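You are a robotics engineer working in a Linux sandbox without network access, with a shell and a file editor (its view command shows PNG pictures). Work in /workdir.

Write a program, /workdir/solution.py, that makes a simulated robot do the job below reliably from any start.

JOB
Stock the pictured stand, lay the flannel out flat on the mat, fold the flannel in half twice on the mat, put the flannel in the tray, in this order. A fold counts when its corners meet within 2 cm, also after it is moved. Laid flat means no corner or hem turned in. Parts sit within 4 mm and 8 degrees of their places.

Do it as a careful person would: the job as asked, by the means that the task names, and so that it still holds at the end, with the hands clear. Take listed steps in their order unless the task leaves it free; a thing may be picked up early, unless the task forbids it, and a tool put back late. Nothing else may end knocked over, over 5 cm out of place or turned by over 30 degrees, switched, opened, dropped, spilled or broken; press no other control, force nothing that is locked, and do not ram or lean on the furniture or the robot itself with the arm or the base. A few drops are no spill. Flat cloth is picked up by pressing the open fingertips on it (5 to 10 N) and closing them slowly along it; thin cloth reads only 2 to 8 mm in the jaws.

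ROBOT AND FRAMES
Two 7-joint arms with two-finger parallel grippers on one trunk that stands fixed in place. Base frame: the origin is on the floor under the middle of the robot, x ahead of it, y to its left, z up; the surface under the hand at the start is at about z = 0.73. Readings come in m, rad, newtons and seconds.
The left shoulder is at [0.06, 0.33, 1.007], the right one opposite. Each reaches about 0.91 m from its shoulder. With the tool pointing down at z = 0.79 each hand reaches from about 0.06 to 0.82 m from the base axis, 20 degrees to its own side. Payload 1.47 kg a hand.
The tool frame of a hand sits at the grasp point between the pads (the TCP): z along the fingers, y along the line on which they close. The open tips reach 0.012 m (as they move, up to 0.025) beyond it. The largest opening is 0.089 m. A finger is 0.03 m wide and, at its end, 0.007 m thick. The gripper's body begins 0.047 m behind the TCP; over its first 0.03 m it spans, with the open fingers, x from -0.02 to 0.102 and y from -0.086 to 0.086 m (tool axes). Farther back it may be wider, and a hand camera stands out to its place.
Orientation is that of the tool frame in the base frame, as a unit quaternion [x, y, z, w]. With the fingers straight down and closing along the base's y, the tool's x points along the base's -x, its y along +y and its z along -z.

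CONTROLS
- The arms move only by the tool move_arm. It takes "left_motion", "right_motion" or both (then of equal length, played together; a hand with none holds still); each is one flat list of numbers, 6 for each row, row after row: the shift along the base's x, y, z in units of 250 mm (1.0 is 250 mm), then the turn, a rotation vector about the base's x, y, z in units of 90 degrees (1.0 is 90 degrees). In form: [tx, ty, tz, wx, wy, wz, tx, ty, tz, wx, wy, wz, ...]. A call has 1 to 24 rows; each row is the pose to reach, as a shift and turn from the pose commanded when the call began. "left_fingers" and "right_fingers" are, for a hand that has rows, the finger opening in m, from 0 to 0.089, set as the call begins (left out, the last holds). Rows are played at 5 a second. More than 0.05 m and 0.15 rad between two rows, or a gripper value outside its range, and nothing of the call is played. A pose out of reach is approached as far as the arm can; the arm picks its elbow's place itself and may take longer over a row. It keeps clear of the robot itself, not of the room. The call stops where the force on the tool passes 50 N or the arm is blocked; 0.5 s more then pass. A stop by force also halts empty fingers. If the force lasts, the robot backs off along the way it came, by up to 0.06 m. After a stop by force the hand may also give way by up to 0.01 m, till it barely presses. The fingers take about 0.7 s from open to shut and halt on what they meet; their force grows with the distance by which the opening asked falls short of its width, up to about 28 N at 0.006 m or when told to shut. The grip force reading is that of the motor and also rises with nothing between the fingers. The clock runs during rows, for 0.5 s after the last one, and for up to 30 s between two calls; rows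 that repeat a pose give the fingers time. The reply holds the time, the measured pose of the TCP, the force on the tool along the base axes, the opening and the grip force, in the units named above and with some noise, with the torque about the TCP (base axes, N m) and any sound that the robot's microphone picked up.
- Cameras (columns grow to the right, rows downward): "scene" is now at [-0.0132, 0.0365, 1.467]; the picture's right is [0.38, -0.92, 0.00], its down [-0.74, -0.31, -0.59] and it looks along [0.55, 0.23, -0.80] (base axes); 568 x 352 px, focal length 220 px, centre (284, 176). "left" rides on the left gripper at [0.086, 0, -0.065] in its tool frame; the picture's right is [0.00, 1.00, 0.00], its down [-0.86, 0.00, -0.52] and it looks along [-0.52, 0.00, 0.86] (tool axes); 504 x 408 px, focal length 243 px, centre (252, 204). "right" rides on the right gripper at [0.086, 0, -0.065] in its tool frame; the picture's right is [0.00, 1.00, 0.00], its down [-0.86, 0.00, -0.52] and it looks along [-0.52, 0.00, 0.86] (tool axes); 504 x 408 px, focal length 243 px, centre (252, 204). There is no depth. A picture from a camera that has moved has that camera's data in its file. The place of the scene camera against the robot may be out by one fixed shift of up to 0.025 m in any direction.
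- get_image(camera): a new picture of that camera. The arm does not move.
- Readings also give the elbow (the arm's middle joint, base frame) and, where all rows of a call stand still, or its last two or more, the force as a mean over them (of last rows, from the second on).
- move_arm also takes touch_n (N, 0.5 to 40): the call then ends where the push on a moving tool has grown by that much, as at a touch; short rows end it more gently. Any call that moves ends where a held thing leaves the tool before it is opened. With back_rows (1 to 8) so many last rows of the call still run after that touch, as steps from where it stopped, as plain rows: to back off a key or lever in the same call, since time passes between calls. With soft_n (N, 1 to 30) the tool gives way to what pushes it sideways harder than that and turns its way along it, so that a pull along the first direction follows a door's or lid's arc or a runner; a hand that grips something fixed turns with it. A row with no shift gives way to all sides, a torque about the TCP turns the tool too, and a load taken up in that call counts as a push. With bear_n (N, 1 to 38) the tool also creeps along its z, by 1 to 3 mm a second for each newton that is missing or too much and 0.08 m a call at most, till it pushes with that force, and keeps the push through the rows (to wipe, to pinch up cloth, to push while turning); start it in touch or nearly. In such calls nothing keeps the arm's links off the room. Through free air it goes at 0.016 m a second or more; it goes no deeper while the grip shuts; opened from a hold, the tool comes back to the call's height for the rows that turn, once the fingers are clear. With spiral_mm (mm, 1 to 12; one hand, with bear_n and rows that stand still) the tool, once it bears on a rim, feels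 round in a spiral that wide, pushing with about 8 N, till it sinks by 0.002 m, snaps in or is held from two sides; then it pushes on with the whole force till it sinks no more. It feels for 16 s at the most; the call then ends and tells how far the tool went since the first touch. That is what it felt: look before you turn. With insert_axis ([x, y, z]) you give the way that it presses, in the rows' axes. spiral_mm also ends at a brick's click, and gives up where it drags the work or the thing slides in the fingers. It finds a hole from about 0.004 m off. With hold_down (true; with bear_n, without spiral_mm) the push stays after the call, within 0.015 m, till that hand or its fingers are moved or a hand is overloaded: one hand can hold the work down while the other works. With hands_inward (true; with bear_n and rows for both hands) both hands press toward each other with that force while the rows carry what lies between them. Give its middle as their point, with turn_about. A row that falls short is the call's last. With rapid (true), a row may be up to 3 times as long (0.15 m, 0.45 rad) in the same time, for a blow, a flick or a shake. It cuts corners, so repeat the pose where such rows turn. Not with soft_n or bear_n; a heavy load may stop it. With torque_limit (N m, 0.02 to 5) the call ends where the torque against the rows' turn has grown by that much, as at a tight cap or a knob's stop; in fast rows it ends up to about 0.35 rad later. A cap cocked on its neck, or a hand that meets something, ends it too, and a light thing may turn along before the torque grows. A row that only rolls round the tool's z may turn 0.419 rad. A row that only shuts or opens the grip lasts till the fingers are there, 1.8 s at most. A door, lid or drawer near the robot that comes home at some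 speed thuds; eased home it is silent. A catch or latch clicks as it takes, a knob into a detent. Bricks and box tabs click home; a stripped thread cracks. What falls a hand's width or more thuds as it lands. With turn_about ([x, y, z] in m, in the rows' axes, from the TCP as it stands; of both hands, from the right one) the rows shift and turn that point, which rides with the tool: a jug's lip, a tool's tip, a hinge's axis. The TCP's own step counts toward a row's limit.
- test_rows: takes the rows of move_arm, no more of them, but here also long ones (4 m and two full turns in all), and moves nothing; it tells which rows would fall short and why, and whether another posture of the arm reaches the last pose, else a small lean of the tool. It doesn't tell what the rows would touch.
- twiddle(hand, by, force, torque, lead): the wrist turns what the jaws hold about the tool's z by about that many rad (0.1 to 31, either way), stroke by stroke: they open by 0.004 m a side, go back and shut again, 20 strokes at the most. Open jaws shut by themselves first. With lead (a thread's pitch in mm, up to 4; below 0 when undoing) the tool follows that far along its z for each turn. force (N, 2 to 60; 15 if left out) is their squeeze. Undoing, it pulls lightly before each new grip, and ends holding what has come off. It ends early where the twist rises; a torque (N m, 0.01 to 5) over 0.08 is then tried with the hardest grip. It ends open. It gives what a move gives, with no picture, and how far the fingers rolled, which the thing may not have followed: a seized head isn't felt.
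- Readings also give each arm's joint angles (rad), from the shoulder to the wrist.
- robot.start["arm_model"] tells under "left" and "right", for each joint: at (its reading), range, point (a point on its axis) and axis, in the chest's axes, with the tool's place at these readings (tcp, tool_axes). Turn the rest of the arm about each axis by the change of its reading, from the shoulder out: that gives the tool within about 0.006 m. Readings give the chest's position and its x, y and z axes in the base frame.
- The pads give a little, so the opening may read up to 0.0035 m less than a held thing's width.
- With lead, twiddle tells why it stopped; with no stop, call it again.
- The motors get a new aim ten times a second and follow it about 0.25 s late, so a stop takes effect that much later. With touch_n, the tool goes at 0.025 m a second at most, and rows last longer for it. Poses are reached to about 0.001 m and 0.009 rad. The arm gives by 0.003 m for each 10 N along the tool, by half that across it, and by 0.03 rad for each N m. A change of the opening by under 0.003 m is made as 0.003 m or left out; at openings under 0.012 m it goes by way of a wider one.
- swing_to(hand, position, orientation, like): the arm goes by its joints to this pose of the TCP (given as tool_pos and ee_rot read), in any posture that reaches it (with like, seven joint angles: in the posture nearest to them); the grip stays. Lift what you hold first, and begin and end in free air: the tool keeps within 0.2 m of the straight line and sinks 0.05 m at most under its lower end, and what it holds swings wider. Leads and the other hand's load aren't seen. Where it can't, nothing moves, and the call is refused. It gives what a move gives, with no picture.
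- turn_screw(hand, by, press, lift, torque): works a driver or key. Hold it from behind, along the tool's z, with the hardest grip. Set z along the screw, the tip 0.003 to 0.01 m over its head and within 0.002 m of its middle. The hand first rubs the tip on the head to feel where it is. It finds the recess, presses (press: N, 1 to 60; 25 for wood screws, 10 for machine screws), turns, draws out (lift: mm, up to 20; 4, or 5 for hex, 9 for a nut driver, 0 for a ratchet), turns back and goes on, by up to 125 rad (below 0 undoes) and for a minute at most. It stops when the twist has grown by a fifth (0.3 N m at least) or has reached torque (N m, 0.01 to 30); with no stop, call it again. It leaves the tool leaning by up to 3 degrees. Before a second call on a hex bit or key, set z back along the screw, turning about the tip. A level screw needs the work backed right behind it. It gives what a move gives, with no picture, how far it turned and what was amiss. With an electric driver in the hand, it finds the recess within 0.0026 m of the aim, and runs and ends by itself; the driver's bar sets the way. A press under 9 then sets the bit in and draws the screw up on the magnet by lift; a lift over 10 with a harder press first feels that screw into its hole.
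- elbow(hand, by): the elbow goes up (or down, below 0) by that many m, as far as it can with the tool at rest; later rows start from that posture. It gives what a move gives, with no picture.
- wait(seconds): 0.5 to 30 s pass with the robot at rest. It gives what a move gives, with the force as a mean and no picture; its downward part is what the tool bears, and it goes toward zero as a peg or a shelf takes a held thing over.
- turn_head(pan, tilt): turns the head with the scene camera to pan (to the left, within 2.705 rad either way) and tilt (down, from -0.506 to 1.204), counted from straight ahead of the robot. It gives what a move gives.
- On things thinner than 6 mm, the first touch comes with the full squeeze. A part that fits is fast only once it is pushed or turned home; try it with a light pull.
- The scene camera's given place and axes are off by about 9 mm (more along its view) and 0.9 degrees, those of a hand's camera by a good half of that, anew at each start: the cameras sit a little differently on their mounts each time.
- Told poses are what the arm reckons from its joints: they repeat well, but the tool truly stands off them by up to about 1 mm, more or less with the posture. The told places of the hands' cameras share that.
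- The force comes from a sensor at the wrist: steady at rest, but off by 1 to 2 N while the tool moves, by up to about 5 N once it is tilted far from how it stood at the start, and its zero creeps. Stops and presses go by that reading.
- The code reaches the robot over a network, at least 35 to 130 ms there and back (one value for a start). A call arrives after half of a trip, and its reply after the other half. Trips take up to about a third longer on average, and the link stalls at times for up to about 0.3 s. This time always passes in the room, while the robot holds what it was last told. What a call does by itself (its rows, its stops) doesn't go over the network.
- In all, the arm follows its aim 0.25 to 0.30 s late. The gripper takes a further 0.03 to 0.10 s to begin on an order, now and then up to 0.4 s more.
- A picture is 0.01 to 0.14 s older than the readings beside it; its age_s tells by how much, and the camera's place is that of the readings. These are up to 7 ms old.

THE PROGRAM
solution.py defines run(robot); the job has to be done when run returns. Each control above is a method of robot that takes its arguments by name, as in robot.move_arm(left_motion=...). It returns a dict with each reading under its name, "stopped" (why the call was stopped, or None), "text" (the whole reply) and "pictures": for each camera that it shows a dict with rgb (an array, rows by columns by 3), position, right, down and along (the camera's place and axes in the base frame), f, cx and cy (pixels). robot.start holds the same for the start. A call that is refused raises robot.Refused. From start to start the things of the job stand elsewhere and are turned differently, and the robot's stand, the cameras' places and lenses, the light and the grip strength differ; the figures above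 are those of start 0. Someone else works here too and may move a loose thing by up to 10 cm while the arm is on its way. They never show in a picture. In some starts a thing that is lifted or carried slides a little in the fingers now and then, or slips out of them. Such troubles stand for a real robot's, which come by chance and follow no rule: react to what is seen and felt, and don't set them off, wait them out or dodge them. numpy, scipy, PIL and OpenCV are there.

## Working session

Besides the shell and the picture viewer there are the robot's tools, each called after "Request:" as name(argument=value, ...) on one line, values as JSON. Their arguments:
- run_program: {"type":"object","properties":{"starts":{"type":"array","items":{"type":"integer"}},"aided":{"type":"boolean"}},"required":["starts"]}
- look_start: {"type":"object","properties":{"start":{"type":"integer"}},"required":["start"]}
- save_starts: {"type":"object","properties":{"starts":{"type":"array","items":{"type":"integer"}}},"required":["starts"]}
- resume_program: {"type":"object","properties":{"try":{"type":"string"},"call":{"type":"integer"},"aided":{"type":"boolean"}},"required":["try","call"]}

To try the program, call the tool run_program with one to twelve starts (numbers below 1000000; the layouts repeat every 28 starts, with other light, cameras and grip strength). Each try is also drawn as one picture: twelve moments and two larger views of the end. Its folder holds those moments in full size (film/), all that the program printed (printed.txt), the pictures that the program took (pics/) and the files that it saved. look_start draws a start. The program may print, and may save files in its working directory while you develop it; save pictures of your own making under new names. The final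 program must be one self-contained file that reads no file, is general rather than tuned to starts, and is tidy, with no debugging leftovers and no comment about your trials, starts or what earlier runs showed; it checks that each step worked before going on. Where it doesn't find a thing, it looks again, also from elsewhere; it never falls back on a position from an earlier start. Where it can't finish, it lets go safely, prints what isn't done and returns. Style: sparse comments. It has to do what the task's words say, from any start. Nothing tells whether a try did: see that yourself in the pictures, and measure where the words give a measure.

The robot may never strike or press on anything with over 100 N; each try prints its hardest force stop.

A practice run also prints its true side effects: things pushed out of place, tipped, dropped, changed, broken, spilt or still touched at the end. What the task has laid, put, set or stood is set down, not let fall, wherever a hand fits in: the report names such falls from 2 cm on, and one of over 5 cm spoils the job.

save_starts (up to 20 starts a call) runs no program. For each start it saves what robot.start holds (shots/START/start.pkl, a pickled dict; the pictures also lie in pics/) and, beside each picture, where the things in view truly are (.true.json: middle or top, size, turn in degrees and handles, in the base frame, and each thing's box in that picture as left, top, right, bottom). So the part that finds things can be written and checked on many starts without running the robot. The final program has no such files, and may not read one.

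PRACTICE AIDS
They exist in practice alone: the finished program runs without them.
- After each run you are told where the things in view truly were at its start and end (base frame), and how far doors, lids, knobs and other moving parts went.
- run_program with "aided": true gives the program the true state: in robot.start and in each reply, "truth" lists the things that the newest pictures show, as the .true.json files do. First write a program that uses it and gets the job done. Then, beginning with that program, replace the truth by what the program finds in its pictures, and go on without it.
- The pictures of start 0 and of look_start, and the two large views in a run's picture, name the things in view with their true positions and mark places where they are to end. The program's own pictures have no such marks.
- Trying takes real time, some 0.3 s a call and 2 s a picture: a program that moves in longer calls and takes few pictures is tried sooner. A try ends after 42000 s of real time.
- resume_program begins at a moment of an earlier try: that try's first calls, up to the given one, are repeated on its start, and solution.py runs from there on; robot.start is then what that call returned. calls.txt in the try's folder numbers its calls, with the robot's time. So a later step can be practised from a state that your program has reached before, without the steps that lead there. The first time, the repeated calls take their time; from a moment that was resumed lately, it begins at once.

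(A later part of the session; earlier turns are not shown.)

View /workdir/view/a.png

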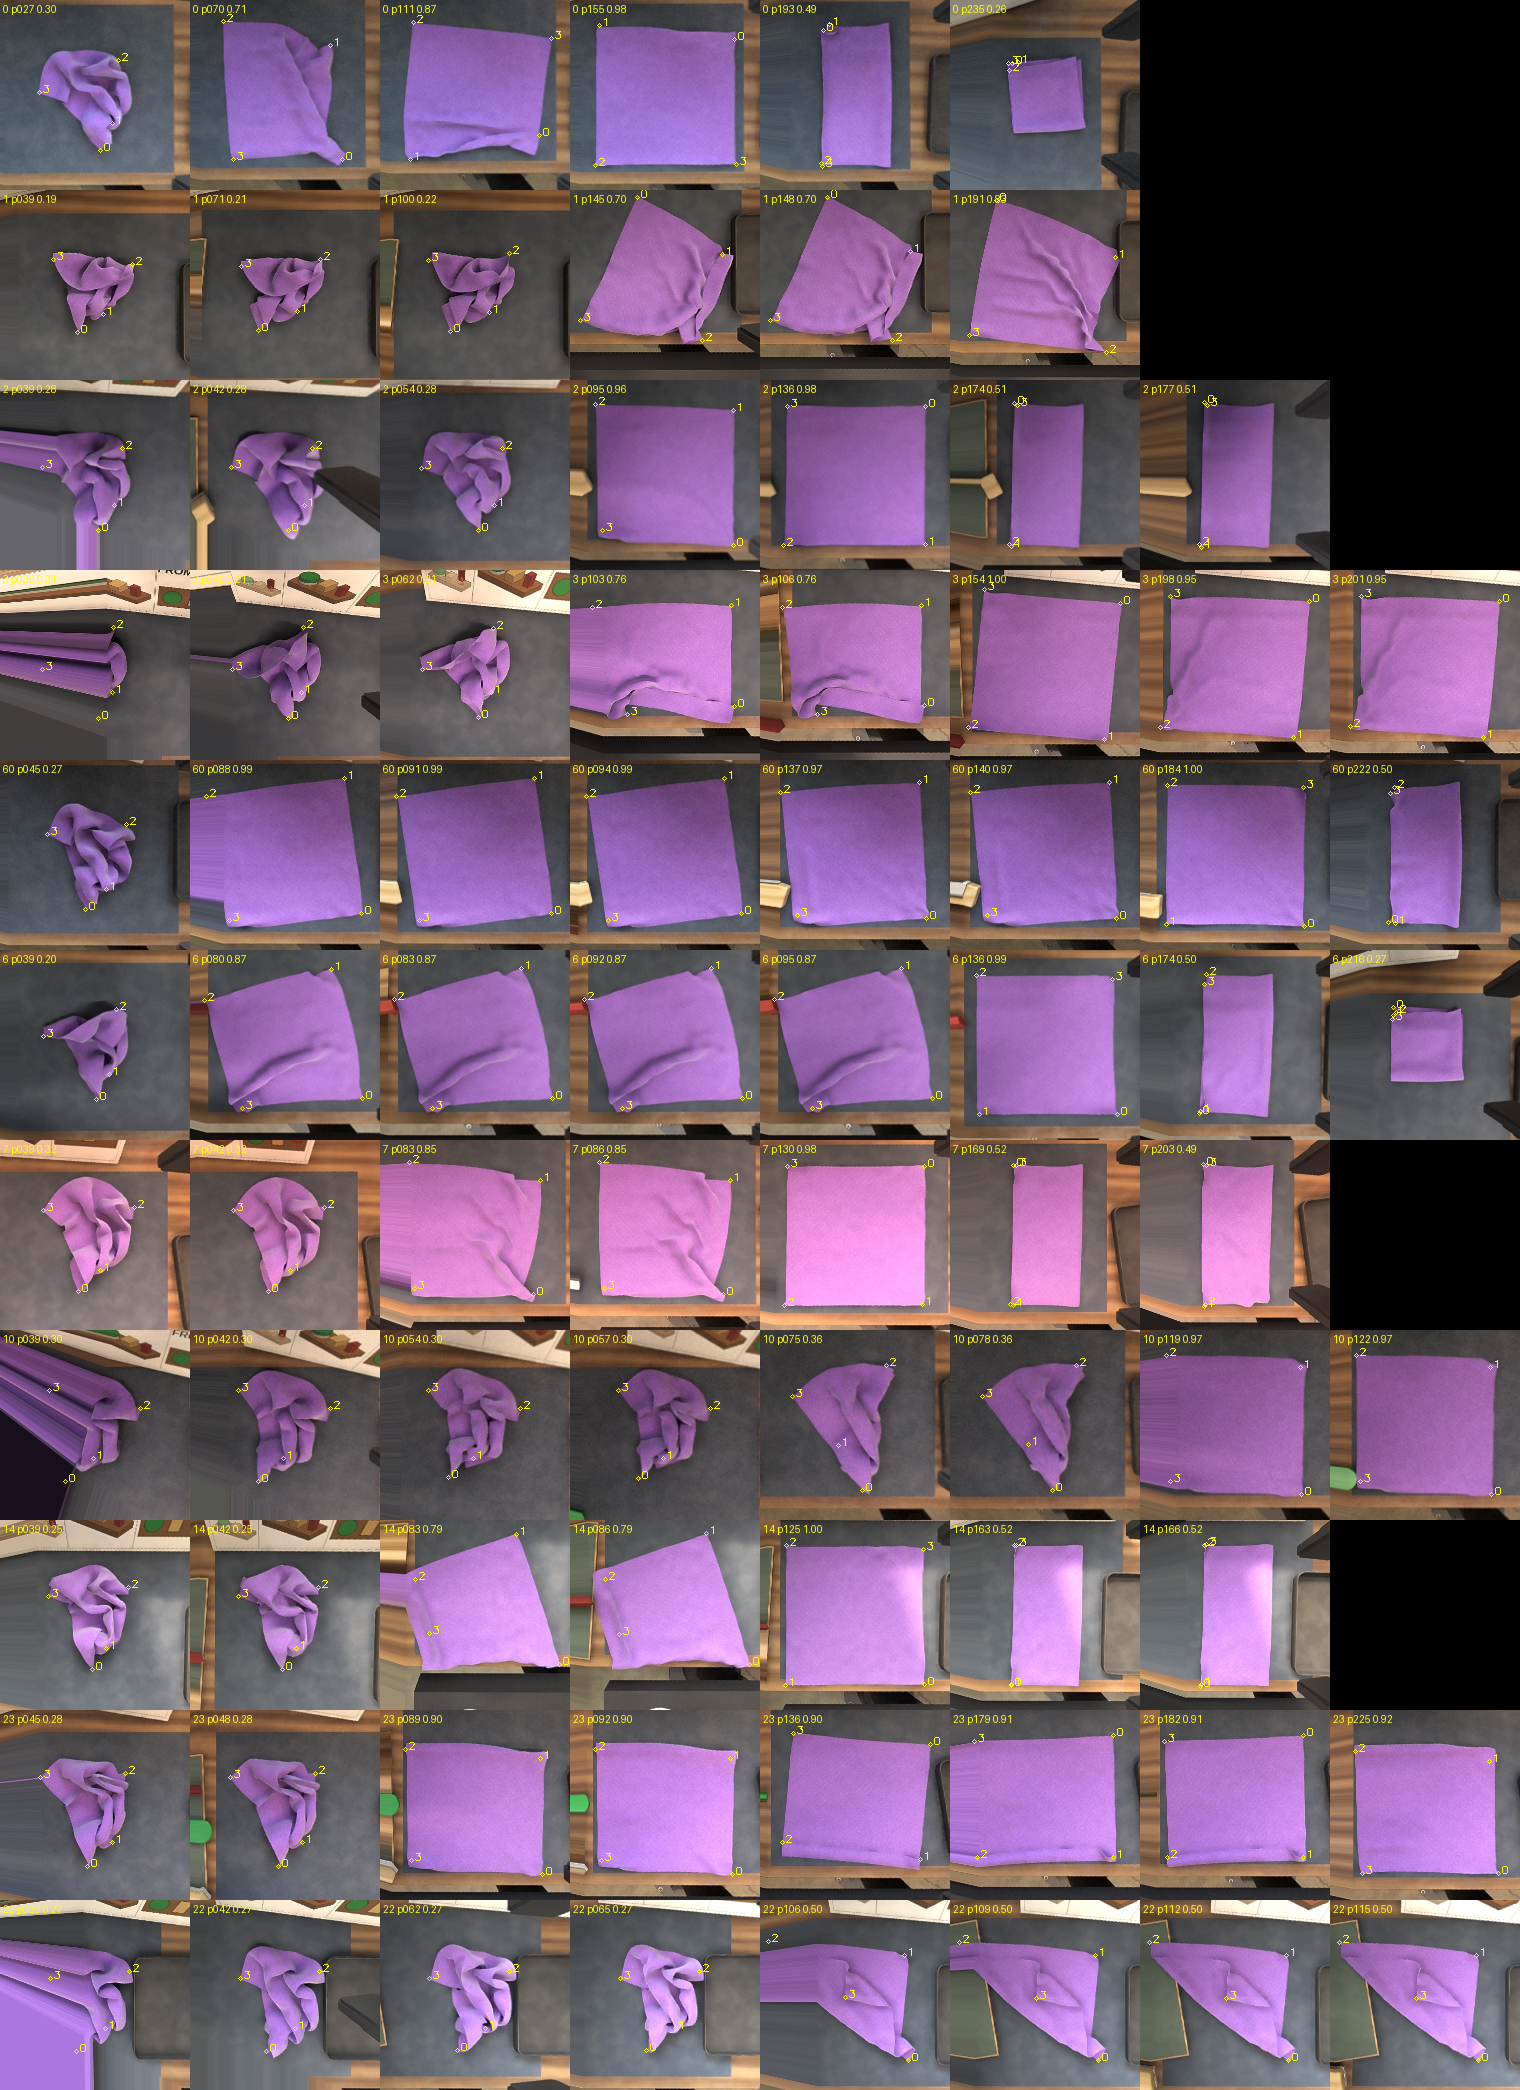

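```bash
cd /workdir && cat src/10_core.py src/20_view.py src/28_bench.py
```

```text
"""Stocks the polishing stand, then spreads the flannel, folds it twice and lays it in the tray."""
import copy
import itertools
from collections import namedtuple
from functools import cached_property, lru_cache

import cv2
import numpy as np
from scipy import ndimage
from scipy.optimize import least_squares
from scipy.spatial import cKDTree
from scipy.spatial.transform import Rotation as Rot

PI = np.pi
UP = np.array([0.0, 0.0, 1.0])
TABLE = 0.73
BOARD_TOP = TABLE + 0.01
TRAY_FLOOR = TABLE + 0.004
SIDE = 0.335
OPEN = 0.089
HANDS = ("left", "right")
SHOULDER = {"left": np.array([0.06, 0.33, 1.007]), "right": np.array([0.06, -0.33, 1.007])}
CAMERA_MOUNT = np.array([0.086, 0.0, -0.065])
CAMERA_AXES = np.array([[0, 1, 0], [-0.855, 0, -0.519], [-0.519, 0, 0.855]]).T
POINTING_DOWN = Rot.from_quat([0, 1, 0, 0])


class Trouble(Exception):
    """A step could not be done."""


def vec(*parts):
    return np.hstack(parts).astype(float)


def norm(v):
    return np.linalg.norm(v, axis=-1)


def unit(v):
    return np.asarray(v, float) / max(np.linalg.norm(v), 1e-9)


def heading(angle):
    return np.array([np.cos(angle), np.sin(angle)])


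def angle_of(v):
    return np.arctan2(v[1], v[0])


def left_of(v):
    return np.array([-v[1], v[0]])


def wrap(angle, about=0.0, period=2 * PI):
    return (angle - about + period / 2) % period - period / 2 + about


def turned(yaw):
    return Rot.from_rotvec(yaw * UP)


def rises(values, low, high):
    return np.clip((values - low) / (high - low), 0, 1)


def grid(*axes):
    return np.array(list(itertools.product(*axes)), float)


# ---------------------------------------------------------------- the hands

def tip_reach(gap):
    """How far the fingertips stand beyond the TCP; they swing on an arc."""
    return float(np.interp(gap, [0, 0.02, 0.035, 0.05, 0.07, OPEN], [0.0255, 0.0257, 0.025, 0.0235, 0.019, 0.012]))


def finger_points(gap, side, reach):
    return np.vstack([grid((-0.015, 0, 0.015), side * (gap / 2 + vec(0, 0.007 + 0.45 * back)), [reach - back])
                      for back in np.linspace(0, reach + 0.047, 7)])


@lru_cache(maxsize=None)
def hand_points(gap, shut_to):
    """Points all over a hand whose fingers close from one opening to another."""
    body = grid(np.linspace(-0.02, 0.02, 3), np.linspace(-0.086, 0.086, 9), (-0.047, -0.077))
    camera = grid(np.linspace(0.04, 0.102, 4), np.linspace(-0.03, 0.03, 4), (-0.047, -0.09))
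    wrist = np.array([vec((0.052 if z < 0.2 else 0.06) * heading(a), -z) for a in np.arange(12) * PI / 6 for z in np.arange(0.09, 0.42, 0.04)])
    return np.vstack([body, camera, wrist] + [finger_points(gap, side, tip_reach(shut_to)) for side in (-1, 1)])


class Pose:
    """A tool pose: place, yaw (not wrapped) and lean (the level way in which the fingers point, in rad)."""

    def __init__(self, p, yaw, lean=(0.0, 0.0)):
        self.p, self.yaw, self.lean = np.array(p, float), float(yaw), np.array(lean, float)

    @staticmethod
    def of(p, rot, near_yaw):
        z = rot.apply(UP)
        lean = unit(z[:2]) * np.arctan2(norm(z[:2]), -z[2])
        x = (Pose.tilt(lean).inv() * rot).apply([1, 0, 0])
        return Pose(p, wrap(angle_of(-x), near_yaw), lean)

    @staticmethod
    def tilt(lean):
        return Rot.from_rotvec([lean[1], -lean[0], 0.0])

    @staticmethod
    def by_point(place, yaw, lean=(0.0, 0.0), point=(0.0, 0.0, 0.0255)):
        """The pose that brings a point of the tool (the shut fingertips, if none is named) to a place."""
        pose = Pose(place, yaw, lean)
        return pose.moved(-pose.rot.apply(point))

    @cached_property
    def rot(self):
        return Pose.tilt(self.lean) * turned(self.yaw) * POINTING_DOWN

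    def point(self, local):
        return self.p + self.rot.apply(local)

    def moved(self, shift):
        return Pose(self.p + shift, self.yaw, self.lean)

    def at_height(self, z):
        return Pose(vec(self.p[:2], z), self.yaw, self.lean)

    def backed(self, distance):
        return Pose(self.point(-distance * UP), self.yaw, self.lean)

    def toward(self, other, share):
        return Pose(self.p + share * (other.p - self.p), self.yaw + share * (other.yaw - self.yaw),
                    self.lean + share * (other.lean - self.lean))


def azimuth(hand, p):
    return angle_of(np.asarray(p)[:2] - SHOULDER[hand][:2])


def wrist_slack(hand, pose):
    """How far the last joint is from its end stop, in rad; the stop is where the camera faces the shoulder."""
    turn = pose.yaw - azimuth(hand, pose.point([0, 0, -0.25]))
    return min(-0.09 - turn, turn + 6.19)


def reach_slack(hand, pose):
    """How much farther the arm could stretch, in m."""
    axis = pose.rot.apply(UP)
    flange = pose.p - 0.247 * axis - SHOULDER[hand]
    across = flange - axis * (flange @ axis)
    return 0.64 - norm(flange - 0.076 * unit(across))


def within_reach(hand, pose):
    return wrist_slack(hand, pose) > 0.3 and reach_slack(hand, pose) > 0.005


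def other_hand(hand):
    return HANDS[hand == "left"]


def apart(first, second):
    """The room between the two hands at these poses."""
    a, b = (pose.point(hand_points(0.05, 0)) for pose in (first, second))
    return cKDTree(a).query(b)[0].min()


def viewpoint(target, height, yaw, slant=0.0):
    """The pose whose camera is height above the target and sees it clear of the fingers, slant off the plumb line."""
    ahead = heading(yaw)
    eye = vec(np.asarray(target)[:2] - ahead * height * np.tan(slant), TABLE + height)
    return Pose.by_point(eye, yaw, ahead * (slant - 0.3), CAMERA_MOUNT)


class Rig:
    """The robot, with the poses last commanded and the corrections of the hand cameras' mounts."""

    def __init__(self, robot):
        self.robot, self.now, self.sounds = robot, robot.start, ""
        self.aim = {hand: self.pose(hand) for hand in HANDS}
        self.mount = {hand: np.zeros(6) for hand in HANDS}

    def pose(self, hand):
        p, wrist = np.array(self.now[hand + "_tool_pos"]), self.now[hand + "_joint angles"][6]
        near_yaw = azimuth(hand, p) - PI + (wrist if hand == "left" else -wrist)
        return Pose.of(p, Rot.from_quat(self.now[hand + "_ee_rot"]), near_yaw)

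    def force(self, hand):
        return np.array(self.now.get(hand + "_mean force", self.now[hand + "_wrist_force"]))

    def gap(self, hand):
        return self.now[hand + "_finger_gap"]

    def bumped(self):
        return "leant on" in self.now["text"] or "was blocked" in self.now["text"]

    def rows(self, hand, poses):
        start = self.aim[hand]
        back = start.rot.inv()
        return [float(x) for q in poses for x in vec((q.p - start.p) / 0.25, (q.rot * back).as_rotvec() / (PI / 2))]

    def play(self, tracks, fingers=None, **options):
        """Plays a pose a row for each hand. Returns whether all rows ran to their end."""
        count = len(next(iter(tracks.values())))
        for first in range(0, count, 24):
            part = {hand: track[first:first + 24] for hand, track in tracks.items()}
            call = {hand + "_motion": self.rows(hand, poses) for hand, poses in part.items()}
            if fingers is not None and first == 0:
                call.update({hand + "_fingers": float(np.clip(fingers, 0, OPEN)) for hand in part})
            self.now = self.robot.move_arm(**call, **options)
            self.sounds += "".join(text for text in self.now["text"].splitlines() if text.startswith("heard"))
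            whole = not self.now["stopped"] and "out of reach" not in self.now["text"]
            for hand, poses in part.items():
                rested = len(poses) > 1 and poses[-1] is poses[-2] and norm(self.force(hand)) < 2.5
                self.aim[hand] = poses[-1] if whole and not options and not rested else self.pose(hand)
            if not whole:
                return False
        return True

    def tracks(self, routes, step, rest):
        """Cuts routes (waypoints for each hand, None to stay) into rows of at most step metres."""
        tracks = {hand: [self.aim[hand]] for hand in routes}
        for goals in zip(*routes.values()):
            legs = [(track[-1], goal or track[-1]) for track, goal in zip(tracks.values(), goals)]
            size = max(max(norm(b.p - a.p) / step, np.hypot(b.yaw - a.yaw, norm(b.lean - a.lean)) / 0.13) for a, b in legs)
            count = max(1, int(np.ceil(size)))
            for track, (a, b) in zip(tracks.values(), legs):
                track += [a.toward(b, (k + 1) / count) for k in range(count)]
        return {hand: track[1:] + track[-1:] * rest for hand, track in tracks.items()}

    def move(self, routes, step=0.04, fingers=None, rest=0, **options):
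        return self.play(self.tracks(routes, step, rest), fingers, **options)

    def go(self, hand, *route, **options):
        return self.move({hand: route}, **options)

    def stay(self, hands, rows=1, fingers=None, **options):
        hands = [hands] if isinstance(hands, str) else hands
        return self.play({hand: [self.aim[hand]] * rows for hand in hands}, fingers, **options)

    def settle(self, hand, pose, step=0.02):
        """Goes to a pose and works off what the arm misses it by."""
        for _ in range(3):
            if not self.go(hand, pose, step=step, rest=2):
                return False
            there = self.pose(hand)
            if norm(there.p - pose.p) < 0.0004 and (there.rot * pose.rot.inv()).magnitude() < 0.005:
                break
        return True

    def can_play(self, routes):
        """Asks the robot whether the arms could follow these routes."""
        tracks = self.tracks(routes, 0.2, 0)
        count = len(next(iter(tracks.values())))
        picks = np.unique(np.linspace(0, count - 1, min(count, 24)).round().astype(int))
        reply = self.robot.test_rows(**{hand + "_motion": self.rows(hand, [track[k] for k in picks])
                                        for hand, track in tracks.items()})
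        return "every row is in reach" in reply["text"]

    def swing(self, hand, pose):
        """Goes to a pose in free air by the joints, ending with the elbow up."""
        sign, bearing = (-1 if hand == "left" else 1), azimuth(hand, pose.p)
        like = [sign * bearing, 0.0, 0.0, 1.8, 0.0, 1.3, -sign * (pose.yaw - bearing + PI)]
        try:
            self.now = self.robot.swing_to(hand=hand, position=pose.p.tolist(), orientation=pose.rot.as_quat().tolist(),
                                           like=[float(angle) for angle in like])
        except self.robot.Refused:
            return False
        self.aim[hand] = pose
        return self.stay(hand, 2)

    def look(self, hand):
        picture = self.robot.get_image(camera=hand)["pictures"][hand]
        return View(picture, self.mount[hand], self.gap(hand))


# ---------------------------------------------------------------- pictures

class View:
    """A picture with its camera; mount corrects the told camera (shift and turn in its own axes)."""

    def __init__(self, picture, mount, gap=OPEN):
        self.picture, self.rgb, self.gap = picture, picture["rgb"], gap
        told = np.column_stack([picture["right"], picture["down"], picture["along"]])
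        self.eye = picture["position"] + told @ mount[:3]
        self.axes = told @ Rot.from_rotvec(mount[3:]).as_matrix()
        self.f, self.centre = picture["f"], np.array([picture["cx"], picture["cy"]]) - 0.5

    def project(self, points):
        local = (np.asarray(points) - self.eye) @ self.axes
        return self.centre + self.f * local[..., :2] / np.maximum(local[..., 2:], 1e-3)

    def rays(self, pixels):
        flat = (np.asarray(pixels, float) - self.centre) / self.f
        return np.concatenate([flat, np.ones(flat.shape[:-1] + (1,))], -1) @ self.axes.T

    def on_plane(self, pixels, z):
        rays = self.rays(pixels)
        return self.eye + rays * (z - self.eye[2]) / np.minimum(rays[..., 2:], -1e-3)

    def blank(self, outlines=()):
        """A mask of the picture without its border and without the hulls of these sets of pixels."""
        mask = np.pad(np.ones(np.subtract(self.rgb.shape[:2], 6), np.uint8), 3)
        for pixels in outlines:
            hull = cv2.convexHull(np.clip(pixels, -2000, 2000).round().astype(np.int32))
            cv2.polylines(cv2.fillConvexPoly(mask, hull, 0), [hull], True, 0, 5)
        return mask

    @cached_property
    def mask(self):
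        """The pixels that the hand's own fingers leave free."""
        fingers = [(finger_points(self.gap - 0.003, side, tip_reach(self.gap) - 0.002) - CAMERA_MOUNT) @ CAMERA_AXES for side in (-1, 1)]
        mask = self.blank(self.centre + self.f * local[:, :2] / local[:, 2:] for local in fingers)
        mask[int(self.centre[1] + 0.72 * self.f):] = 0
        return mask

    def masked(self, mask):
        view = copy.copy(self)
        view.mask = mask
        return view

    def without(self, things):
        return self.masked(self.mask & self.blank(self.project(thing.hull()) for thing in things))

    def shows(self, pixels):
        cols, rows = (np.clip(pixels[..., k].round(), 0, self.mask.shape[1 - k] - 1).astype(int) for k in (0, 1))
        return self.mask[rows, cols] > 0

    @cached_property
    def smooth(self):
        return cv2.GaussianBlur(self.rgb.astype(np.float32), (0, 0), 0.6) + 12

    @cached_property
    def tones(self):
        """Brightness, red over green and green over blue, on log scales."""
        red, green, blue = np.log(self.smooth).transpose(2, 0, 1)
        return np.dstack([(red + green + blue) / 3, red - green, green - blue])


def sample(image, pixels):
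    pixels = pixels.astype(np.float32)
    return cv2.remap(image, pixels[..., 0], pixels[..., 1], cv2.INTER_LINEAR, borderMode=cv2.BORDER_REPLICATE)


class Plan:
    """A square grid on a level plane, onto which pictures are drawn as seen from above."""

    def __init__(self, middle, size, cell, z=TABLE):
        self.count, self.cell, self.z = int(size / cell), cell, z
        self.corner = np.asarray(middle)[:2] + size / 2
        self.places = self.place(np.indices((self.count, self.count))[::-1].transpose(1, 2, 0))

    def place(self, pixels):
        return self.corner - np.asarray(pixels, float)[..., ::-1] * self.cell

    def pixel(self, places):
        return (self.corner - np.asarray(places)[..., :2])[..., ::-1] / self.cell

    def draw(self, view, image):
        """The image on this grid, and where the view shows the grid."""
        pixels = view.project(np.dstack([self.places, np.full(self.places.shape[:2], self.z)]))
        return sample(image, pixels), view.shows(pixels)


def grain(plan, view):
    tone, seen = plan.draw(view, view.tones[..., 0])
    fine = cv2.GaussianBlur(tone, (0, 0), 0.8) - cv2.GaussianBlur(tone, (0, 0), 6)
    fine /= np.sqrt(cv2.GaussianBlur(fine ** 2, (0, 0), 8)) + 0.015
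    return np.clip(128 + 50 * fine, 0, 255).astype(np.uint8), ndimage.binary_erosion(seen, iterations=10)


def same_spots(first, second):
    """Pixels of two grain pictures that show the same spots."""
    here = cv2.goodFeaturesToTrack(first[0], 150, 0.02, 12, mask=(first[1] & second[1]).astype(np.uint8), blockSize=9)
    if here is None:
        return np.zeros((2, 0, 2))
    there = cv2.calcOpticalFlowPyrLK(first[0], second[0], here, None, winSize=(25, 25), maxLevel=2)[0]
    pairs = [(a, b) for a, b in zip(here[:, 0], there[:, 0]) if norm(a - b) < 15 and np.corrcoef(
        cv2.getRectSubPix(first[0], (25, 25), a).ravel(), cv2.getRectSubPix(second[0], (25, 25), b).ravel())[0, 1] > 0.6]
    return np.reshape(pairs, (-1, 2, 2)).transpose(1, 0, 2)


def calibrate(pictures, middle):
    """The mount correction with which pictures from all round agree about the table and the board."""
    mount, plan = np.zeros(6), Plan(middle, 0.8, 0.0016)
    for scale in (0.003, 0.001):
        views = [View(picture, mount) for picture in pictures]
        grains = [grain(plan, view) for view in views]
        links = []
        for pair in itertools.combinations(range(len(views)), 2):
            spots = plan.place(same_spots(*(grains[k] for k in pair)))
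            links.append([(k, views[k].project(np.insert(places, 2, TABLE, 1))) for k, places in zip(pair, spots)])

        def misfit(guess):
            tried = [View(picture, guess) for picture in pictures]
            low, high = (np.vstack([tried[a].on_plane(pa, z) - tried[b].on_plane(pb, z) for (a, pa), (b, pb) in links])[:, :2]
                         for z in (TABLE, BOARD_TOP))
            return vec(np.where((norm(low) < norm(high))[:, None], low, high).ravel() / scale, guess[:3] / 0.01, guess[3:] / 0.02)

        mount = least_squares(misfit, mount, loss="cauchy", x_scale=0.005).x
    return mount


# ---------------------------------------------------------------- the work bench

class Bench:
    """What is known to stand on the table, and moves that keep clear of it."""

    def __init__(self, rig):
        self.rig, self.things, self.bumps = rig, {}, 0
        self.wall, self.lowest = np.inf, TABLE

    def __getitem__(self, shape):
        return self.things[shape]

    def note(self, thing):
        self.things[thing.shape] = thing
        return thing

    def room(self, points, skip=(), floor=TABLE + 0.001):
        """How far points keep from all things but those skipped, beyond the berth that each needs."""
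        rooms = [thing.distance(points).min() - shape.berth for shape, thing in self.things.items() if shape not in skip and shape is not MAT]
        sill = 0.055 * (points[:, 2] > TABLE + 0.3)
        return min(rooms + [points[:, 2].min() - floor, self.wall - (points[:, 1] + sill).max()])

    def hand_room(self, pose, gap=OPEN, shut_to=None, **options):
        return self.room(pose.point(hand_points(round(gap, 3), round(gap if shut_to is None else shut_to, 3))), **options)

    def support(self, place):
        return BOARD_TOP if self[BOARD].inset(place)[0] > 0 else TRAY_FLOOR if self[TRAY].inset(place)[0] > 0 else TABLE

    def route(self, hand, goal, load=None):
        """The lowest clear way up, over and down to a goal; load is a held thing in the tool's frame."""
        start, gap, skip = self.rig.aim[hand], self.rig.gap(hand), [load.shape] if load else []
        points = np.vstack([hand_points(round(gap, 2), 0)] + ([load.hull()] if load else []))
        middle, other = start.toward(goal, 0.5), self.rig.aim[other_hand(hand)]
        inner = Pose(vec(0.38, np.clip(middle.p[1], -0.1, 0.55), 0), middle.yaw)
        aside = [Pose(pose.p + 0.14 * unit((pose.p - other.p) * [1, 1, 0]), pose.yaw) for pose in (start, goal)]
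        berth = min(0.04, apart(start, other), apart(goal, other)) - 0.008
        for via in ([], [inner], aside):
            for z in np.arange(max(TABLE + 0.04, self.lowest), TABLE + 0.3, 0.01):
                way = [pose.at_height(max(z, pose.p[2])) for pose in [start] + via + [goal]]
                steps = [a.toward(b, share) for a, b in zip(way, way[1:]) for share in np.linspace(0, 1, 9)]
                if all(self.room(pose.point(points), skip) > (0.006 if load else 0.015) for pose in steps):
                    if all(apart(pose, other) > berth for pose in steps):
                        return way + [goal]
                    break
        return [start.at_height(max(start.p[2], TABLE + 0.2)), goal.at_height(max(goal.p[2], TABLE + 0.2)), goal]

    def travel(self, hand, goal, load=None, fingers=None):
        """Takes a hand to a goal; where the arm's posture is in the way, it swings into a new one up in the air."""
        rig, route = self.rig, self.route(hand, goal, load)
        if not rig.can_play({hand: route}):
            here = rig.aim[hand]
            above = [pose.at_height(max(pose.p[2], TABLE + 0.18)) for pose in (here, goal)]
            inner = Pose(vec(0.4, np.clip(goal.p[1], -0.1, 0.55), TABLE + 0.2), goal.yaw)
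            rig.go(hand, above[0])
            if not rig.swing(hand, inner) or not rig.can_play({hand: self.route(hand, goal, load)}):
                return False
            route = self.route(hand, goal, load)
        arrived = rig.go(hand, *route, step=0.03 if load else 0.045, fingers=fingers, rest=2)
        if not arrived and rig.bumped():
            self.back_off(hand)
        return arrived

    def back_off(self, hand):
        """Frees an arm that has met something: toward the open middle of the table and upright."""
        self.bumps += 1
        here = self.rig.pose(hand)
        away = vec(0.05 * unit(vec(0.42, 0.25) - here.p[:2]), 0.01)
        self.rig.go(hand, Pose(here.p + away, here.yaw, here.lean / 2), step=0.01, rest=2)
        if self.bumps > 4:
            raise Trouble("an arm keeps meeting something")

    def park(self, hand):
        pose = Pose((0.36, 0.52, TABLE + 0.22), -1.8) if hand == "left" else Pose((0.33, -0.17, TABLE + 0.22), -1.6)
        if norm(self.rig.aim[hand].p - pose.p) > 0.02:
            self.travel(hand, pose)

    def view_of(self, hand, target, height, yaw, slant):
        """A picture of a spot, from the wanted side or the nearest one that is free and in reach."""
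        for turn, more in sorted(grid(np.arange(-3, 3.1, 0.3), (0, 0.2, 0.4)), key=lambda pair: abs(pair[0]) + 2 * pair[1]):
            pose = viewpoint(target, height, yaw + turn, slant + more)
            if within_reach(hand, pose) and self.hand_room(pose) > 0.015 and self.travel(hand, pose, fingers=OPEN):
                break
        return self.rig.look(hand)

    def survey(self):
        """Looks round with both hands, calibrates their cameras and finds everything."""
        rig, pictures = self.rig, {hand: [] for hand in HANDS}
        tours = {"left": [((0.56, 0.56), -0.3, 0.25), ((0.36, 0.58), -0.3, 0.1), ((0.46, 0.6), -1.6, 0.15),
                          ((0.39, 0.58), -3.0, 0.2), ((0.46, 0.6), -4.4, 0.3)],
                 "right": [((0.58, 0.14), 0.15, 0.5), ((0.42, -0.04), -0.3, 0.2), ((0.42, -0.1), -1.6, 0.1),
                           ((0.36, -0.05), -3.0, 0.2), ((0.44, 0.16), -4.4, 0.45)]}
        rig.move({hand: [rig.aim[hand].at_height(max(rig.aim[hand].p[2], TABLE + 0.28))] for hand in HANDS}, fingers=OPEN)
        for stops in zip(*tours.values()):
            rig.move({hand: [viewpoint(target, 0.37, yaw, slant)] for hand, (target, yaw, slant) in zip(tours, stops)}, rest=2)
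            for hand in HANDS:
                pictures[hand].append(rig.look(hand).picture)
        rig.move({"left": [Pose((0.4, 0.56, 1.0), -3.0)], "right": [Pose((0.3, -0.22, 1.0), -3.0)]})
        views = {}
        for hand, middle in (("left", (0.45, 0.5)), ("right", (0.45, 0.0))):
            rig.mount[hand] = calibrate(pictures[hand], middle)
            views[hand] = [View(picture, rig.mount[hand]) for picture in pictures[hand]]
        both = views["left"] + views["right"]
        self.note(find_level(BOARD, views["left"], (0.45, 0.55), np.arange(-0.5, 0.5, 0.03)))
        self.note(find_level(MAT, both, (0.47, 0.2), np.arange(-0.1, 0.11, 0.02)))
        self.note(find_level(TRAY, views["right"], (0.45, -0.08), np.arange(0, PI / 2, 0.04)))
        self.note(find_leaflet(both))
        self.wall = find_wall(views["left"], self[BOARD])
        self.note(find_stand(views["left"], self[BOARD].p + [0.04, 0, 0], 0.66))
        for shape in PARTS:
            self.note(find_part(shape, views["left"], self[BOARD].p, 0.62))
```

```bash
cd /workdir && cat src/40_outline.py src/45_room.py dev/devtools.py dev/exp_c2.py
```

```text
# ---------------------------------------------------------------- seeing the flannel

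Tip = namedtuple("Tip", "p index angle ways")


def purple(view):
    """Above 0 where a pixel has the flannel's colour."""
    _, red, green = view.tones.transpose(2, 0, 1)
    return np.minimum(red - green - 0.4, 3 * np.minimum(-green - 0.1, red + 0.03))


def crossing(first, second):
    """Where the lines through two runs of points cross."""
    normals = [np.linalg.svd(points - points.mean(0))[2][1] for points in (first, second)]
    return np.linalg.lstsq(normals, [normal @ points.mean(0) for normal, points in zip(normals, (first, second))], rcond=None)[0]


class Outline:
    """The flannel's outline on the table as one picture shows it, counter-clockwise."""
    STEP = 0.002

    def __init__(self, view, middle, size, height):
        self.view, self.plan = view, Plan(middle, size, 0.0012, TABLE + height)
        image, seen = self.plan.draw(view, purple(view))
        labels, count = ndimage.label(ndimage.binary_opening((image > 0) & seen, iterations=1))
        sizes = np.bincount(labels.ravel(), minlength=2)[1:]
        self.mask = ndimage.binary_fill_holes(labels == np.argmax(sizes) + 1)
        self.area, self.tips = self.mask.sum() * self.plan.cell ** 2, []
        self.found = self.whole = self.area > 0.0008
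        if self.found:
            self.trace(cv2.distanceTransform(np.pad(seen[1:-1, 1:-1], 1).astype(np.uint8), cv2.DIST_L2, 3) * self.plan.cell)

    def trace(self, margin):
        pixels = max(cv2.findContours(self.mask.astype(np.uint8), cv2.RETR_EXTERNAL, cv2.CHAIN_APPROX_NONE)[0], key=len)[:, 0]
        points = ndimage.gaussian_filter1d(self.plan.place(pixels), 1.0, axis=0, mode="wrap")
        points = points if cv2.contourArea(points.astype(np.float32), True) > 0 else points[::-1]
        run = vec(0, np.cumsum(norm(np.roll(points, -1, 0) - points)))
        self.points = np.column_stack([np.interp(np.arange(0, run[-1], self.STEP), run, vec(column, column[0])) for column in points.T])
        self.inside = self.plan.places[self.mask][::7]
        self.middle = self.inside.mean(0)
        open_view = sample(margin, self.plan.pixel(self.points)[None])[0] > 0.005
        self.whole = open_view.all()
        ahead, behind = (np.roll(self.points, -k, 0) - self.points for k in (14, -14))
        angles = (angle_of(behind.T) - angle_of(ahead.T)) % (2 * PI)
        sharpest = (angles == ndimage.minimum_filter1d(angles, 15, mode="wrap")) & ndimage.minimum_filter1d(open_view, 15, mode="wrap")
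        self.tips = [self.tip_at(index, angles[index]) for index in np.flatnonzero(sharpest & (angles < 2.5))]

    def tip_at(self, index, angle):
        legs = {side: self.points[(index + side * np.arange(3, 18)) % len(self.points)] for side in (1, -1)}
        p, sharp = self.points[index], crossing(*legs.values())
        p = sharp if norm(sharp - p) < 0.005 else p
        return Tip(p, index, angle, {side: unit(leg[6:].mean(0) - p) for side, leg in legs.items()})

    def covers(self, place):
        return sample(self.mask.astype(np.uint8), self.plan.pixel(place)[None, None])[0, 0] > 0

    @cached_property
    def box(self):
        """The corners of the smallest rectangle round the outline: near left, near right, far right, far left."""
        corners = cv2.boxPoints(cv2.minAreaRect(self.points.astype(np.float32))).astype(float)
        corners = corners[np.argsort(angle_of((corners - self.middle).T))]
        return np.roll(corners, -np.argmax([unit(corners[k] - corners[(k + 1) % 4]) @ heading(1.4) for k in range(4)]), 0)

    @cached_property
    def corners(self):
        return np.array([self.tip_at(np.argmin(norm(self.points - corner)), PI / 2).p for corner in self.box])

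    @property
    def size(self):
        """The width and the length of that rectangle, as the robot faces it."""
        return norm(self.box[1:3] - self.box[:2])

    def unevenness(self):
        """By how much the outline falls short of the flat flannel's, in m."""
        sides, diagonals = norm(np.roll(self.corners, -1, 0) - self.corners), norm(self.corners[:2] - self.corners[2:])
        return max(SIDE - sides.min(), 1.414 * SIDE - diagonals.mean(), SIDE - self.area / SIDE)

    def is_rectangle(self, width, length):
        return np.abs(self.size - [width, length]).max() < 0.024 and self.area > 0.86 * self.size.prod()

    def tip_near(self, place, into, within):
        """The nearest tip from which the cloth lies the way into; None if there is none."""
        tips = [tip for tip in self.tips if norm(tip.p - place) < within and tip.angle < 2.2 and unit(tip.ways[1] + tip.ways[-1]) @ unit(into) > 0.6]
        return min(tips, key=lambda tip: norm(tip.p - place)).p if tips else None

    def hems(self):
        """Pairs of tips that may be the two ends of a hem, the likeliest first, each with a cost."""
        found, count, spread = [], len(self.points), rises(self.area / SIDE ** 2, 0.35, 0.7)
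        for a, b in itertools.permutations(self.tips, 2):
            length = norm(b.p - a.p)
            if (b.index - a.index) % count < 0.55 * count and 0.1 < length < SIDE + 0.02:
                outside = np.mean((self.inside - a.p) @ left_of(unit(b.p - a.p)) < -0.004)
                blunt = sum(2 * rises(tip.angle, 1.7, 2.5) + 0.8 * abs(tip.angle - 0.6 - spread) for tip in (a, b))
                found.append((blunt + 14 * outside + abs(SIDE - length) * (4 + 14 * spread) + 25 * max(0, 0.16 - length), a, b))
        return sorted(found, key=lambda hem: hem[0])


# ---------------------------------------------------------------- making room on the mat

def footprint(thing):
    return thing.point(grid(np.linspace(-1, 1, 9), np.linspace(-1, 1, 9), [0]) * thing.shape.size / 2)


def shifted(thing, shift, turn):
    return Thing(thing.shape, thing.p + vec(shift, 0), turned(turn) * thing.rot)


def tray_heading(tray):
    """The one of the tray's two ways along which the wrists can lay the flannel in."""
    return wrap(tray.yaw, -0.25, PI / 2)


class Clearer:
    """Slides the tray and the leaflet off the mat, by less than would put them out of place."""
    MOST_SHIFT = 0.042

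    def __init__(self, bench):
        self.bench, self.rig = bench, bench.rig

    def find_tray(self):
        bench, place = self.bench, self.bench[TRAY].p
        for attempt in range(4):
            views = [bench.view_of("right", place, 0.33 + 0.03 * attempt, yaw - attempt, 0.15) for yaw in (-1.6, -0.5)[:1 + (attempt > 0)]]
            tray = find_level(TRAY, views, place, np.arange(0, PI / 2, 0.04))
            print("tray", tray.score, against_truth(tray))
            if tray.score > 0.4 and norm(tray.p - place) < 0.04:
                return bench.note(tray)
            place = tray.p if tray.score > 0.3 else place
        return bench[TRAY]

    def tray_goal(self, tray):
        """Where the tray is least in the way and well turned; None if it is good enough where it is."""
        def cost(place):
            hull = footprint(place)
            crowding = max(0, self.bench[MAT].inset(hull).max()) + max(0, 0.01 - self.bench[LEAFLET].distance(hull).min())
            return crowding + 0.2 * max(0, abs(tray_heading(place) + 0.25) - 0.4)

        goals = [(shifted(tray, (0, -shift), turn), 0.1 * shift + 0.01 * abs(turn))
                 for shift, turn in grid(np.linspace(0, self.MOST_SHIFT, 5), np.linspace(-0.4, 0.4, 17))]
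        goal = min(goals, key=lambda option: cost(option[0]) + option[1])[0]
        return goal if cost(goal) < cost(tray) - 0.012 else None

    def slide_tray(self, tray, goal):
        """Takes the tray by its rim and slides it."""
        rig, bench, options = self.rig, self.bench, []
        for side, flip in grid(np.arange(4) * PI / 2, (-PI / 2, PI / 2)):
            rim = vec(heading(side) * (TRAY.size[0] / 2 - 0.003), -0.001)
            yaw = wrap(tray.yaw + side + flip, azimuth("right", tray.point(rim)) - PI)
            poses = [Pose.by_point(place.point(rim), yaw + wrap(place.yaw - tray.yaw)) for place in (tray, goal)]
            if all(within_reach("right", pose) and bench.hand_room(pose, 0.04, 0, skip=[TRAY]) > 0 for pose in poses):
                options.append((heading(tray.yaw + side) @ [0.3, 1] + 0.1 * abs(yaw - rig.aim["right"].yaw), poses))
        if not options:
            return
        start, end = min(options, key=lambda option: option[0])[1]
        if not bench.travel("right", start.moved(0.04 * UP), fingers=0.035):
            return
        seen = fit(tray, [rig.look("right")], (6, 4, 3, 2), LEVEL)
        print("tray again", seen.score, seen.p - tray.p, "goal", goal.p - tray.p, goal.yaw - tray.yaw)
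        if seen.score > 0.3 and norm(seen.p - tray.p) < 0.008 and rig.go("right", start, step=0.005, rest=1, touch_n=6):
            rig.stay("right", 2, fingers=0.014)
            rig.stay("right", 2, fingers=0)
            print("tray grip", rig.gap("right"), rig.force("right"))
            if rig.gap("right") > 0.001:
                rig.go("right", end, step=0.004, rest=2, touch_n=15)
            print("tray slid", rig.gap("right"), rig.force("right"), rig.pose("right").p - end.p)
            rig.stay("right", 3, fingers=0.03)
        rig.go("right", rig.pose("right").moved(0.05 * UP), step=0.02, rest=1)

    def pusher(self, hand, start, end):
        """Poses before and after a push on the leaflet's front in which only the fingertips touch it."""
        bench, way = self.bench, heading(self.bench[LEAFLET].yaw)
        body = hand_points(0.0, 0.0)[hand_points(0.0, 0.0)[:, 2] < -0.03]
        for lean, turn in sorted(grid((0.2, 0.35, 0.5), np.arange(-1.6, 1.7, 0.4)), key=lambda pair: pair[0] + 0.2 * abs(pair[1])):
            yaw = wrap(angle_of(way) + turn, azimuth(hand, start) - PI)
            tips = vec(way, 0) * (0.015 * abs(np.cos(turn)) + 0.007 * abs(np.sin(turn)))
            before, touching, after = (Pose.by_point(place - tips, yaw, lean * way) for place in (start - vec(0.02 * way, 0), start, end))
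            if within_reach(hand, before) and within_reach(hand, after) and bench.room(touching.point(body)) > 0:
                return before, after
        return None

    def push_leaflet(self):
        """Pushes the leaflet back and square with the fingertips of both hands, low on its front."""
        rig, bench = self.rig, self.bench
        if bench[MAT].inset(footprint(bench[LEAFLET])).max() < 0.003:
            return
        bench.park("right")
        front = bench[LEAFLET].point([-0.12, 0, 0])
        views = [bench.view_of("left", front[:2] + [0, y], 0.34, -PI / 2, 0.1) for y in (-0.08, 0.08)]
        leaflet = bench.note(find_leaflet(views))
        turn = np.clip(-leaflet.yaw, -0.3, 0.3)
        goal = shifted(leaflet, 0.039 * heading(leaflet.yaw + turn / 2), turn)
        print("leaflet", leaflet.score, against_truth(leaflet), leaflet.p, leaflet.yaw)
        pushes = {hand: self.pusher(hand, *(place.point([-0.0855, side, -0.1025]) for place in (leaflet, goal)))
                  for hand, side in zip(HANDS, (0.13, -0.13))}
        print("pushes", [push and (push[0].p, push[0].yaw, push[0].lean) for push in pushes.values()])
        if all(pushes.values()) and all(bench.travel(hand, pushes[hand][0], fingers=0) for hand in HANDS):
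            pushed = rig.move({hand: [pushes[hand][1]] for hand in HANDS}, step=0.005, rest=1, touch_n=6)
            print("pushed", pushed, rig.force("left"), rig.force("right"))
            rig.move({hand: [rig.aim[hand].moved([-0.03, 0, 0.08])] for hand in HANDS}, step=0.02)
            bench.note(goal if pushed else leaflet)
            rig.look("left")
            print("leaflet now", against_truth(bench[LEAFLET]))

    def run(self):
        self.bench.park("left")
        for _ in range(2):
            tray = self.find_tray()
            goal = self.tray_goal(tray)
            if goal is None:
                break
            self.slide_tray(tray, goal)
            after = self.find_tray()
            if norm(after.p - tray.p) > 0.004 or abs(wrap(after.yaw - tray.yaw, 0, PI / 2)) > 0.05:
                break
        self.push_leaflet()

# ---- development only
import builtins, os, pickle, time
np.set_printoptions(precision=4, suppress=True, linewidth=200)
START = int(os.getcwd().split('start')[-1].split('_')[0]) if 'start' in os.getcwd() else 0
_log = open('log.txt', 'w') if 'runs' in os.getcwd() else None
def print(*a):
    builtins.print(*a, file=_log, flush=True)
TRUTH = {}
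class Spy:
    """Logs calls and saves pictures."""
    STD = ('tool_pos', 'ee_rot', 'wrist_force', 'moment', 'finger_gap', 'finger_force', 'joint angles', 'elbow:', 'mean force', 'joints allow', 'chest', 'head pan', 'stops so far')
    def __init__(s, robot):
        s.r = robot; s.start = robot.start; s.Refused = robot.Refused; s.n = 0; s.last = robot.start; s.calls = open('trace.txt', 'w')
        TRUTH.update({t['name']: t for t in robot.start.get('truth', [])})
    def __getattr__(s, name):
        def call(**k):
            import sys
            f = sys._getframe(1); chain = []
            while f and len(chain) < 6:
                if f.f_code.co_name not in ('play', 'move', 'go', 'stay', 'look', '<module>', '<dictcomp>', '<listcomp>'): chain.append(f.f_code.co_name)
                if f.f_code.co_name == 'run': break
                f = f.f_back
            r = getattr(s.r, name)(**k); s.n += 1
            TRUTH.update({t['name']: t for t in r.get('truth', [])})
            extra = [l for l in r['text'].split('\n') if not l.startswith('t:') and not any(x in l[:32] for x in s.STD) and l != 'taken']
            if name == 'get_image':
                p = r['pictures'][k['camera']]
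                pickle.dump({**p, 'truth': {t['name']: t for t in r.get('truth', [])}, 'state': {a: b for a, b in s.last.items() if a not in ('pictures', 'truth', 'text')}, 'by': chain}, open('p%03d_%s_%s.pkl' % (s.n, k['camera'], chain[0]), 'wb'))
                line = k['camera']
            elif 't' in r:
                s.last = r
                line = 't=%.1f ' % r['t'] + str({a: b for a, b in k.items() if 'motion' not in a})
                for h in HANDS:
                    if h + '_motion' in k or k.get('hand') == h:
                        line += ' | %s %s F%s g%s/%s J%s' % (h[0], r[h + '_tool_pos'], r.get(h + '_mean force', r[h + '_wrist_force']), r[h + '_finger_gap'], r[h + '_finger_force'], np.round(r[h + '_joint angles'], 1).tolist())
            else: line = ''
            s.calls.write('%d %s %s %s %s\n' % (s.n, '<'.join(chain[:3]), name, line, extra or '')); s.calls.flush()
            if name != 'test_rows' and any(('out of reach' in l or 'passed its limit' in l or 'blocked' in l) for l in extra): print('!!', s.n, chain[:2], str(extra)[:200])
            return r
        return call

NAMES = {'stand': 'polishing stand', 'tin': 'wax tin', 'lid': 'wax tin lid', 'block': 'buffing block', 'rouge': 'rouge bar', 'board': 'polishing board'}
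def against_truth(t):
    T = TRUTH.get(NAMES.get(t.shape.name, t.shape.name))
    if not T: return ''
    return '[%s t%.1f/%d%s]' % (((t.p - T.get('centre', T.get('top'))) * 1000).round(1), np.degrees(t.tilt), T.get('tilt', 0),
                                '' if t.shape.form == 'disc' else ' y%.1f' % wrap(np.degrees(t.yaw) - T['yaw'], 0, 90))
def errors(bench):
    return '\n'.join('%s %.2f %s' % (s.name, t.score, against_truth(t)) for s, t in bench.things.items())
def cloth_truth():
    t = TRUTH.get('flannel')
    if not t: return ''
    return 'open %s top %s own %s' % (t['lies_open'], t['top_z'], ' '.join('%d,%d,%d' % tuple(np.round((np.array(c) - [0, 0, .73]) * 1000)) for c in t['own_corners']))
def debug_look(folder, tag):
    if not TRUTH: return
    def call():
        for h in (sorted(folder.holding) or HANDS): folder.rig.look(h)
    call.__code__ = call.__code__.replace(co_name='dbg' + tag)
    call()
    print(tag, cloth_truth(), [folder.rig.pose(h).point([0, 0, .0255]) for h in sorted(folder.holding)], [folder.rig.gap(h) for h in sorted(folder.holding)])
def corner_truth(p):
    t = TRUTH.get('flannel')
    if not t: return ''
    c = np.array(t['own_corners']); k = np.argmin(norm(c[:, :2] - p))
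    return 'c%d%s' % (k, np.round((c[k] - vec(p, TABLE)) * 1000).astype(int).tolist())

def probe(rig, bench):
    """Free-air reach tests."""
    bench.park('right')
    rig.go('left', Pose((.35, .33, .87), -PI / 2), rest=2)
    for y in (.2, .27, .33, .39, .45):
        print('left', y, [[int(rig.can_play({'left': [Pose.by_point((x, y, .74), -PI / 2, (lean, 0))]})) for x in (.2, .22, .24, .26, .28)] for lean in (-.3, -.15, 0, .1)])
    rig.move({'left': [Pose((.58, .1, .9), -PI)], 'right': [Pose((.28, .05, .9), 0.0)]}, rest=2)
    for y in (.2, .27, .31, .35, .39, .42):
        f = Hands(bench)
        r, c = f.routes({'left': [Stop(vec(.58, y), .11, -PI)], 'right': [Stop(vec(.27, y), .11, 0.0)]}, vec(0, 1))
        ok = rig.move(r, step=.02, rest=2, touch_n=6)
        print('cross', y, c, ok, r['right'][0].lean, rig.pose('right').p - r['right'][0].p, rig.now['left_elbow'], rig.now['right_elbow'], rig.force('right'))
        rig.robot.get_image(camera='scene')

def run(robot):
    rig = Rig(Spy(robot)); bench = Bench(rig)
    try:
        bench.survey()
        print(errors(bench), '\nwall', bench.wall - bench[MAT].p[1], rig.mount)
        if START == 20:
            return probe(rig, bench)
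        if START // 28 % 2:
            Stocker(bench).run()
        Folder(bench).run()
        print('DONE', rig.now['t'])
    except Exception:
        import traceback; print(traceback.format_exc()[-400:])
```

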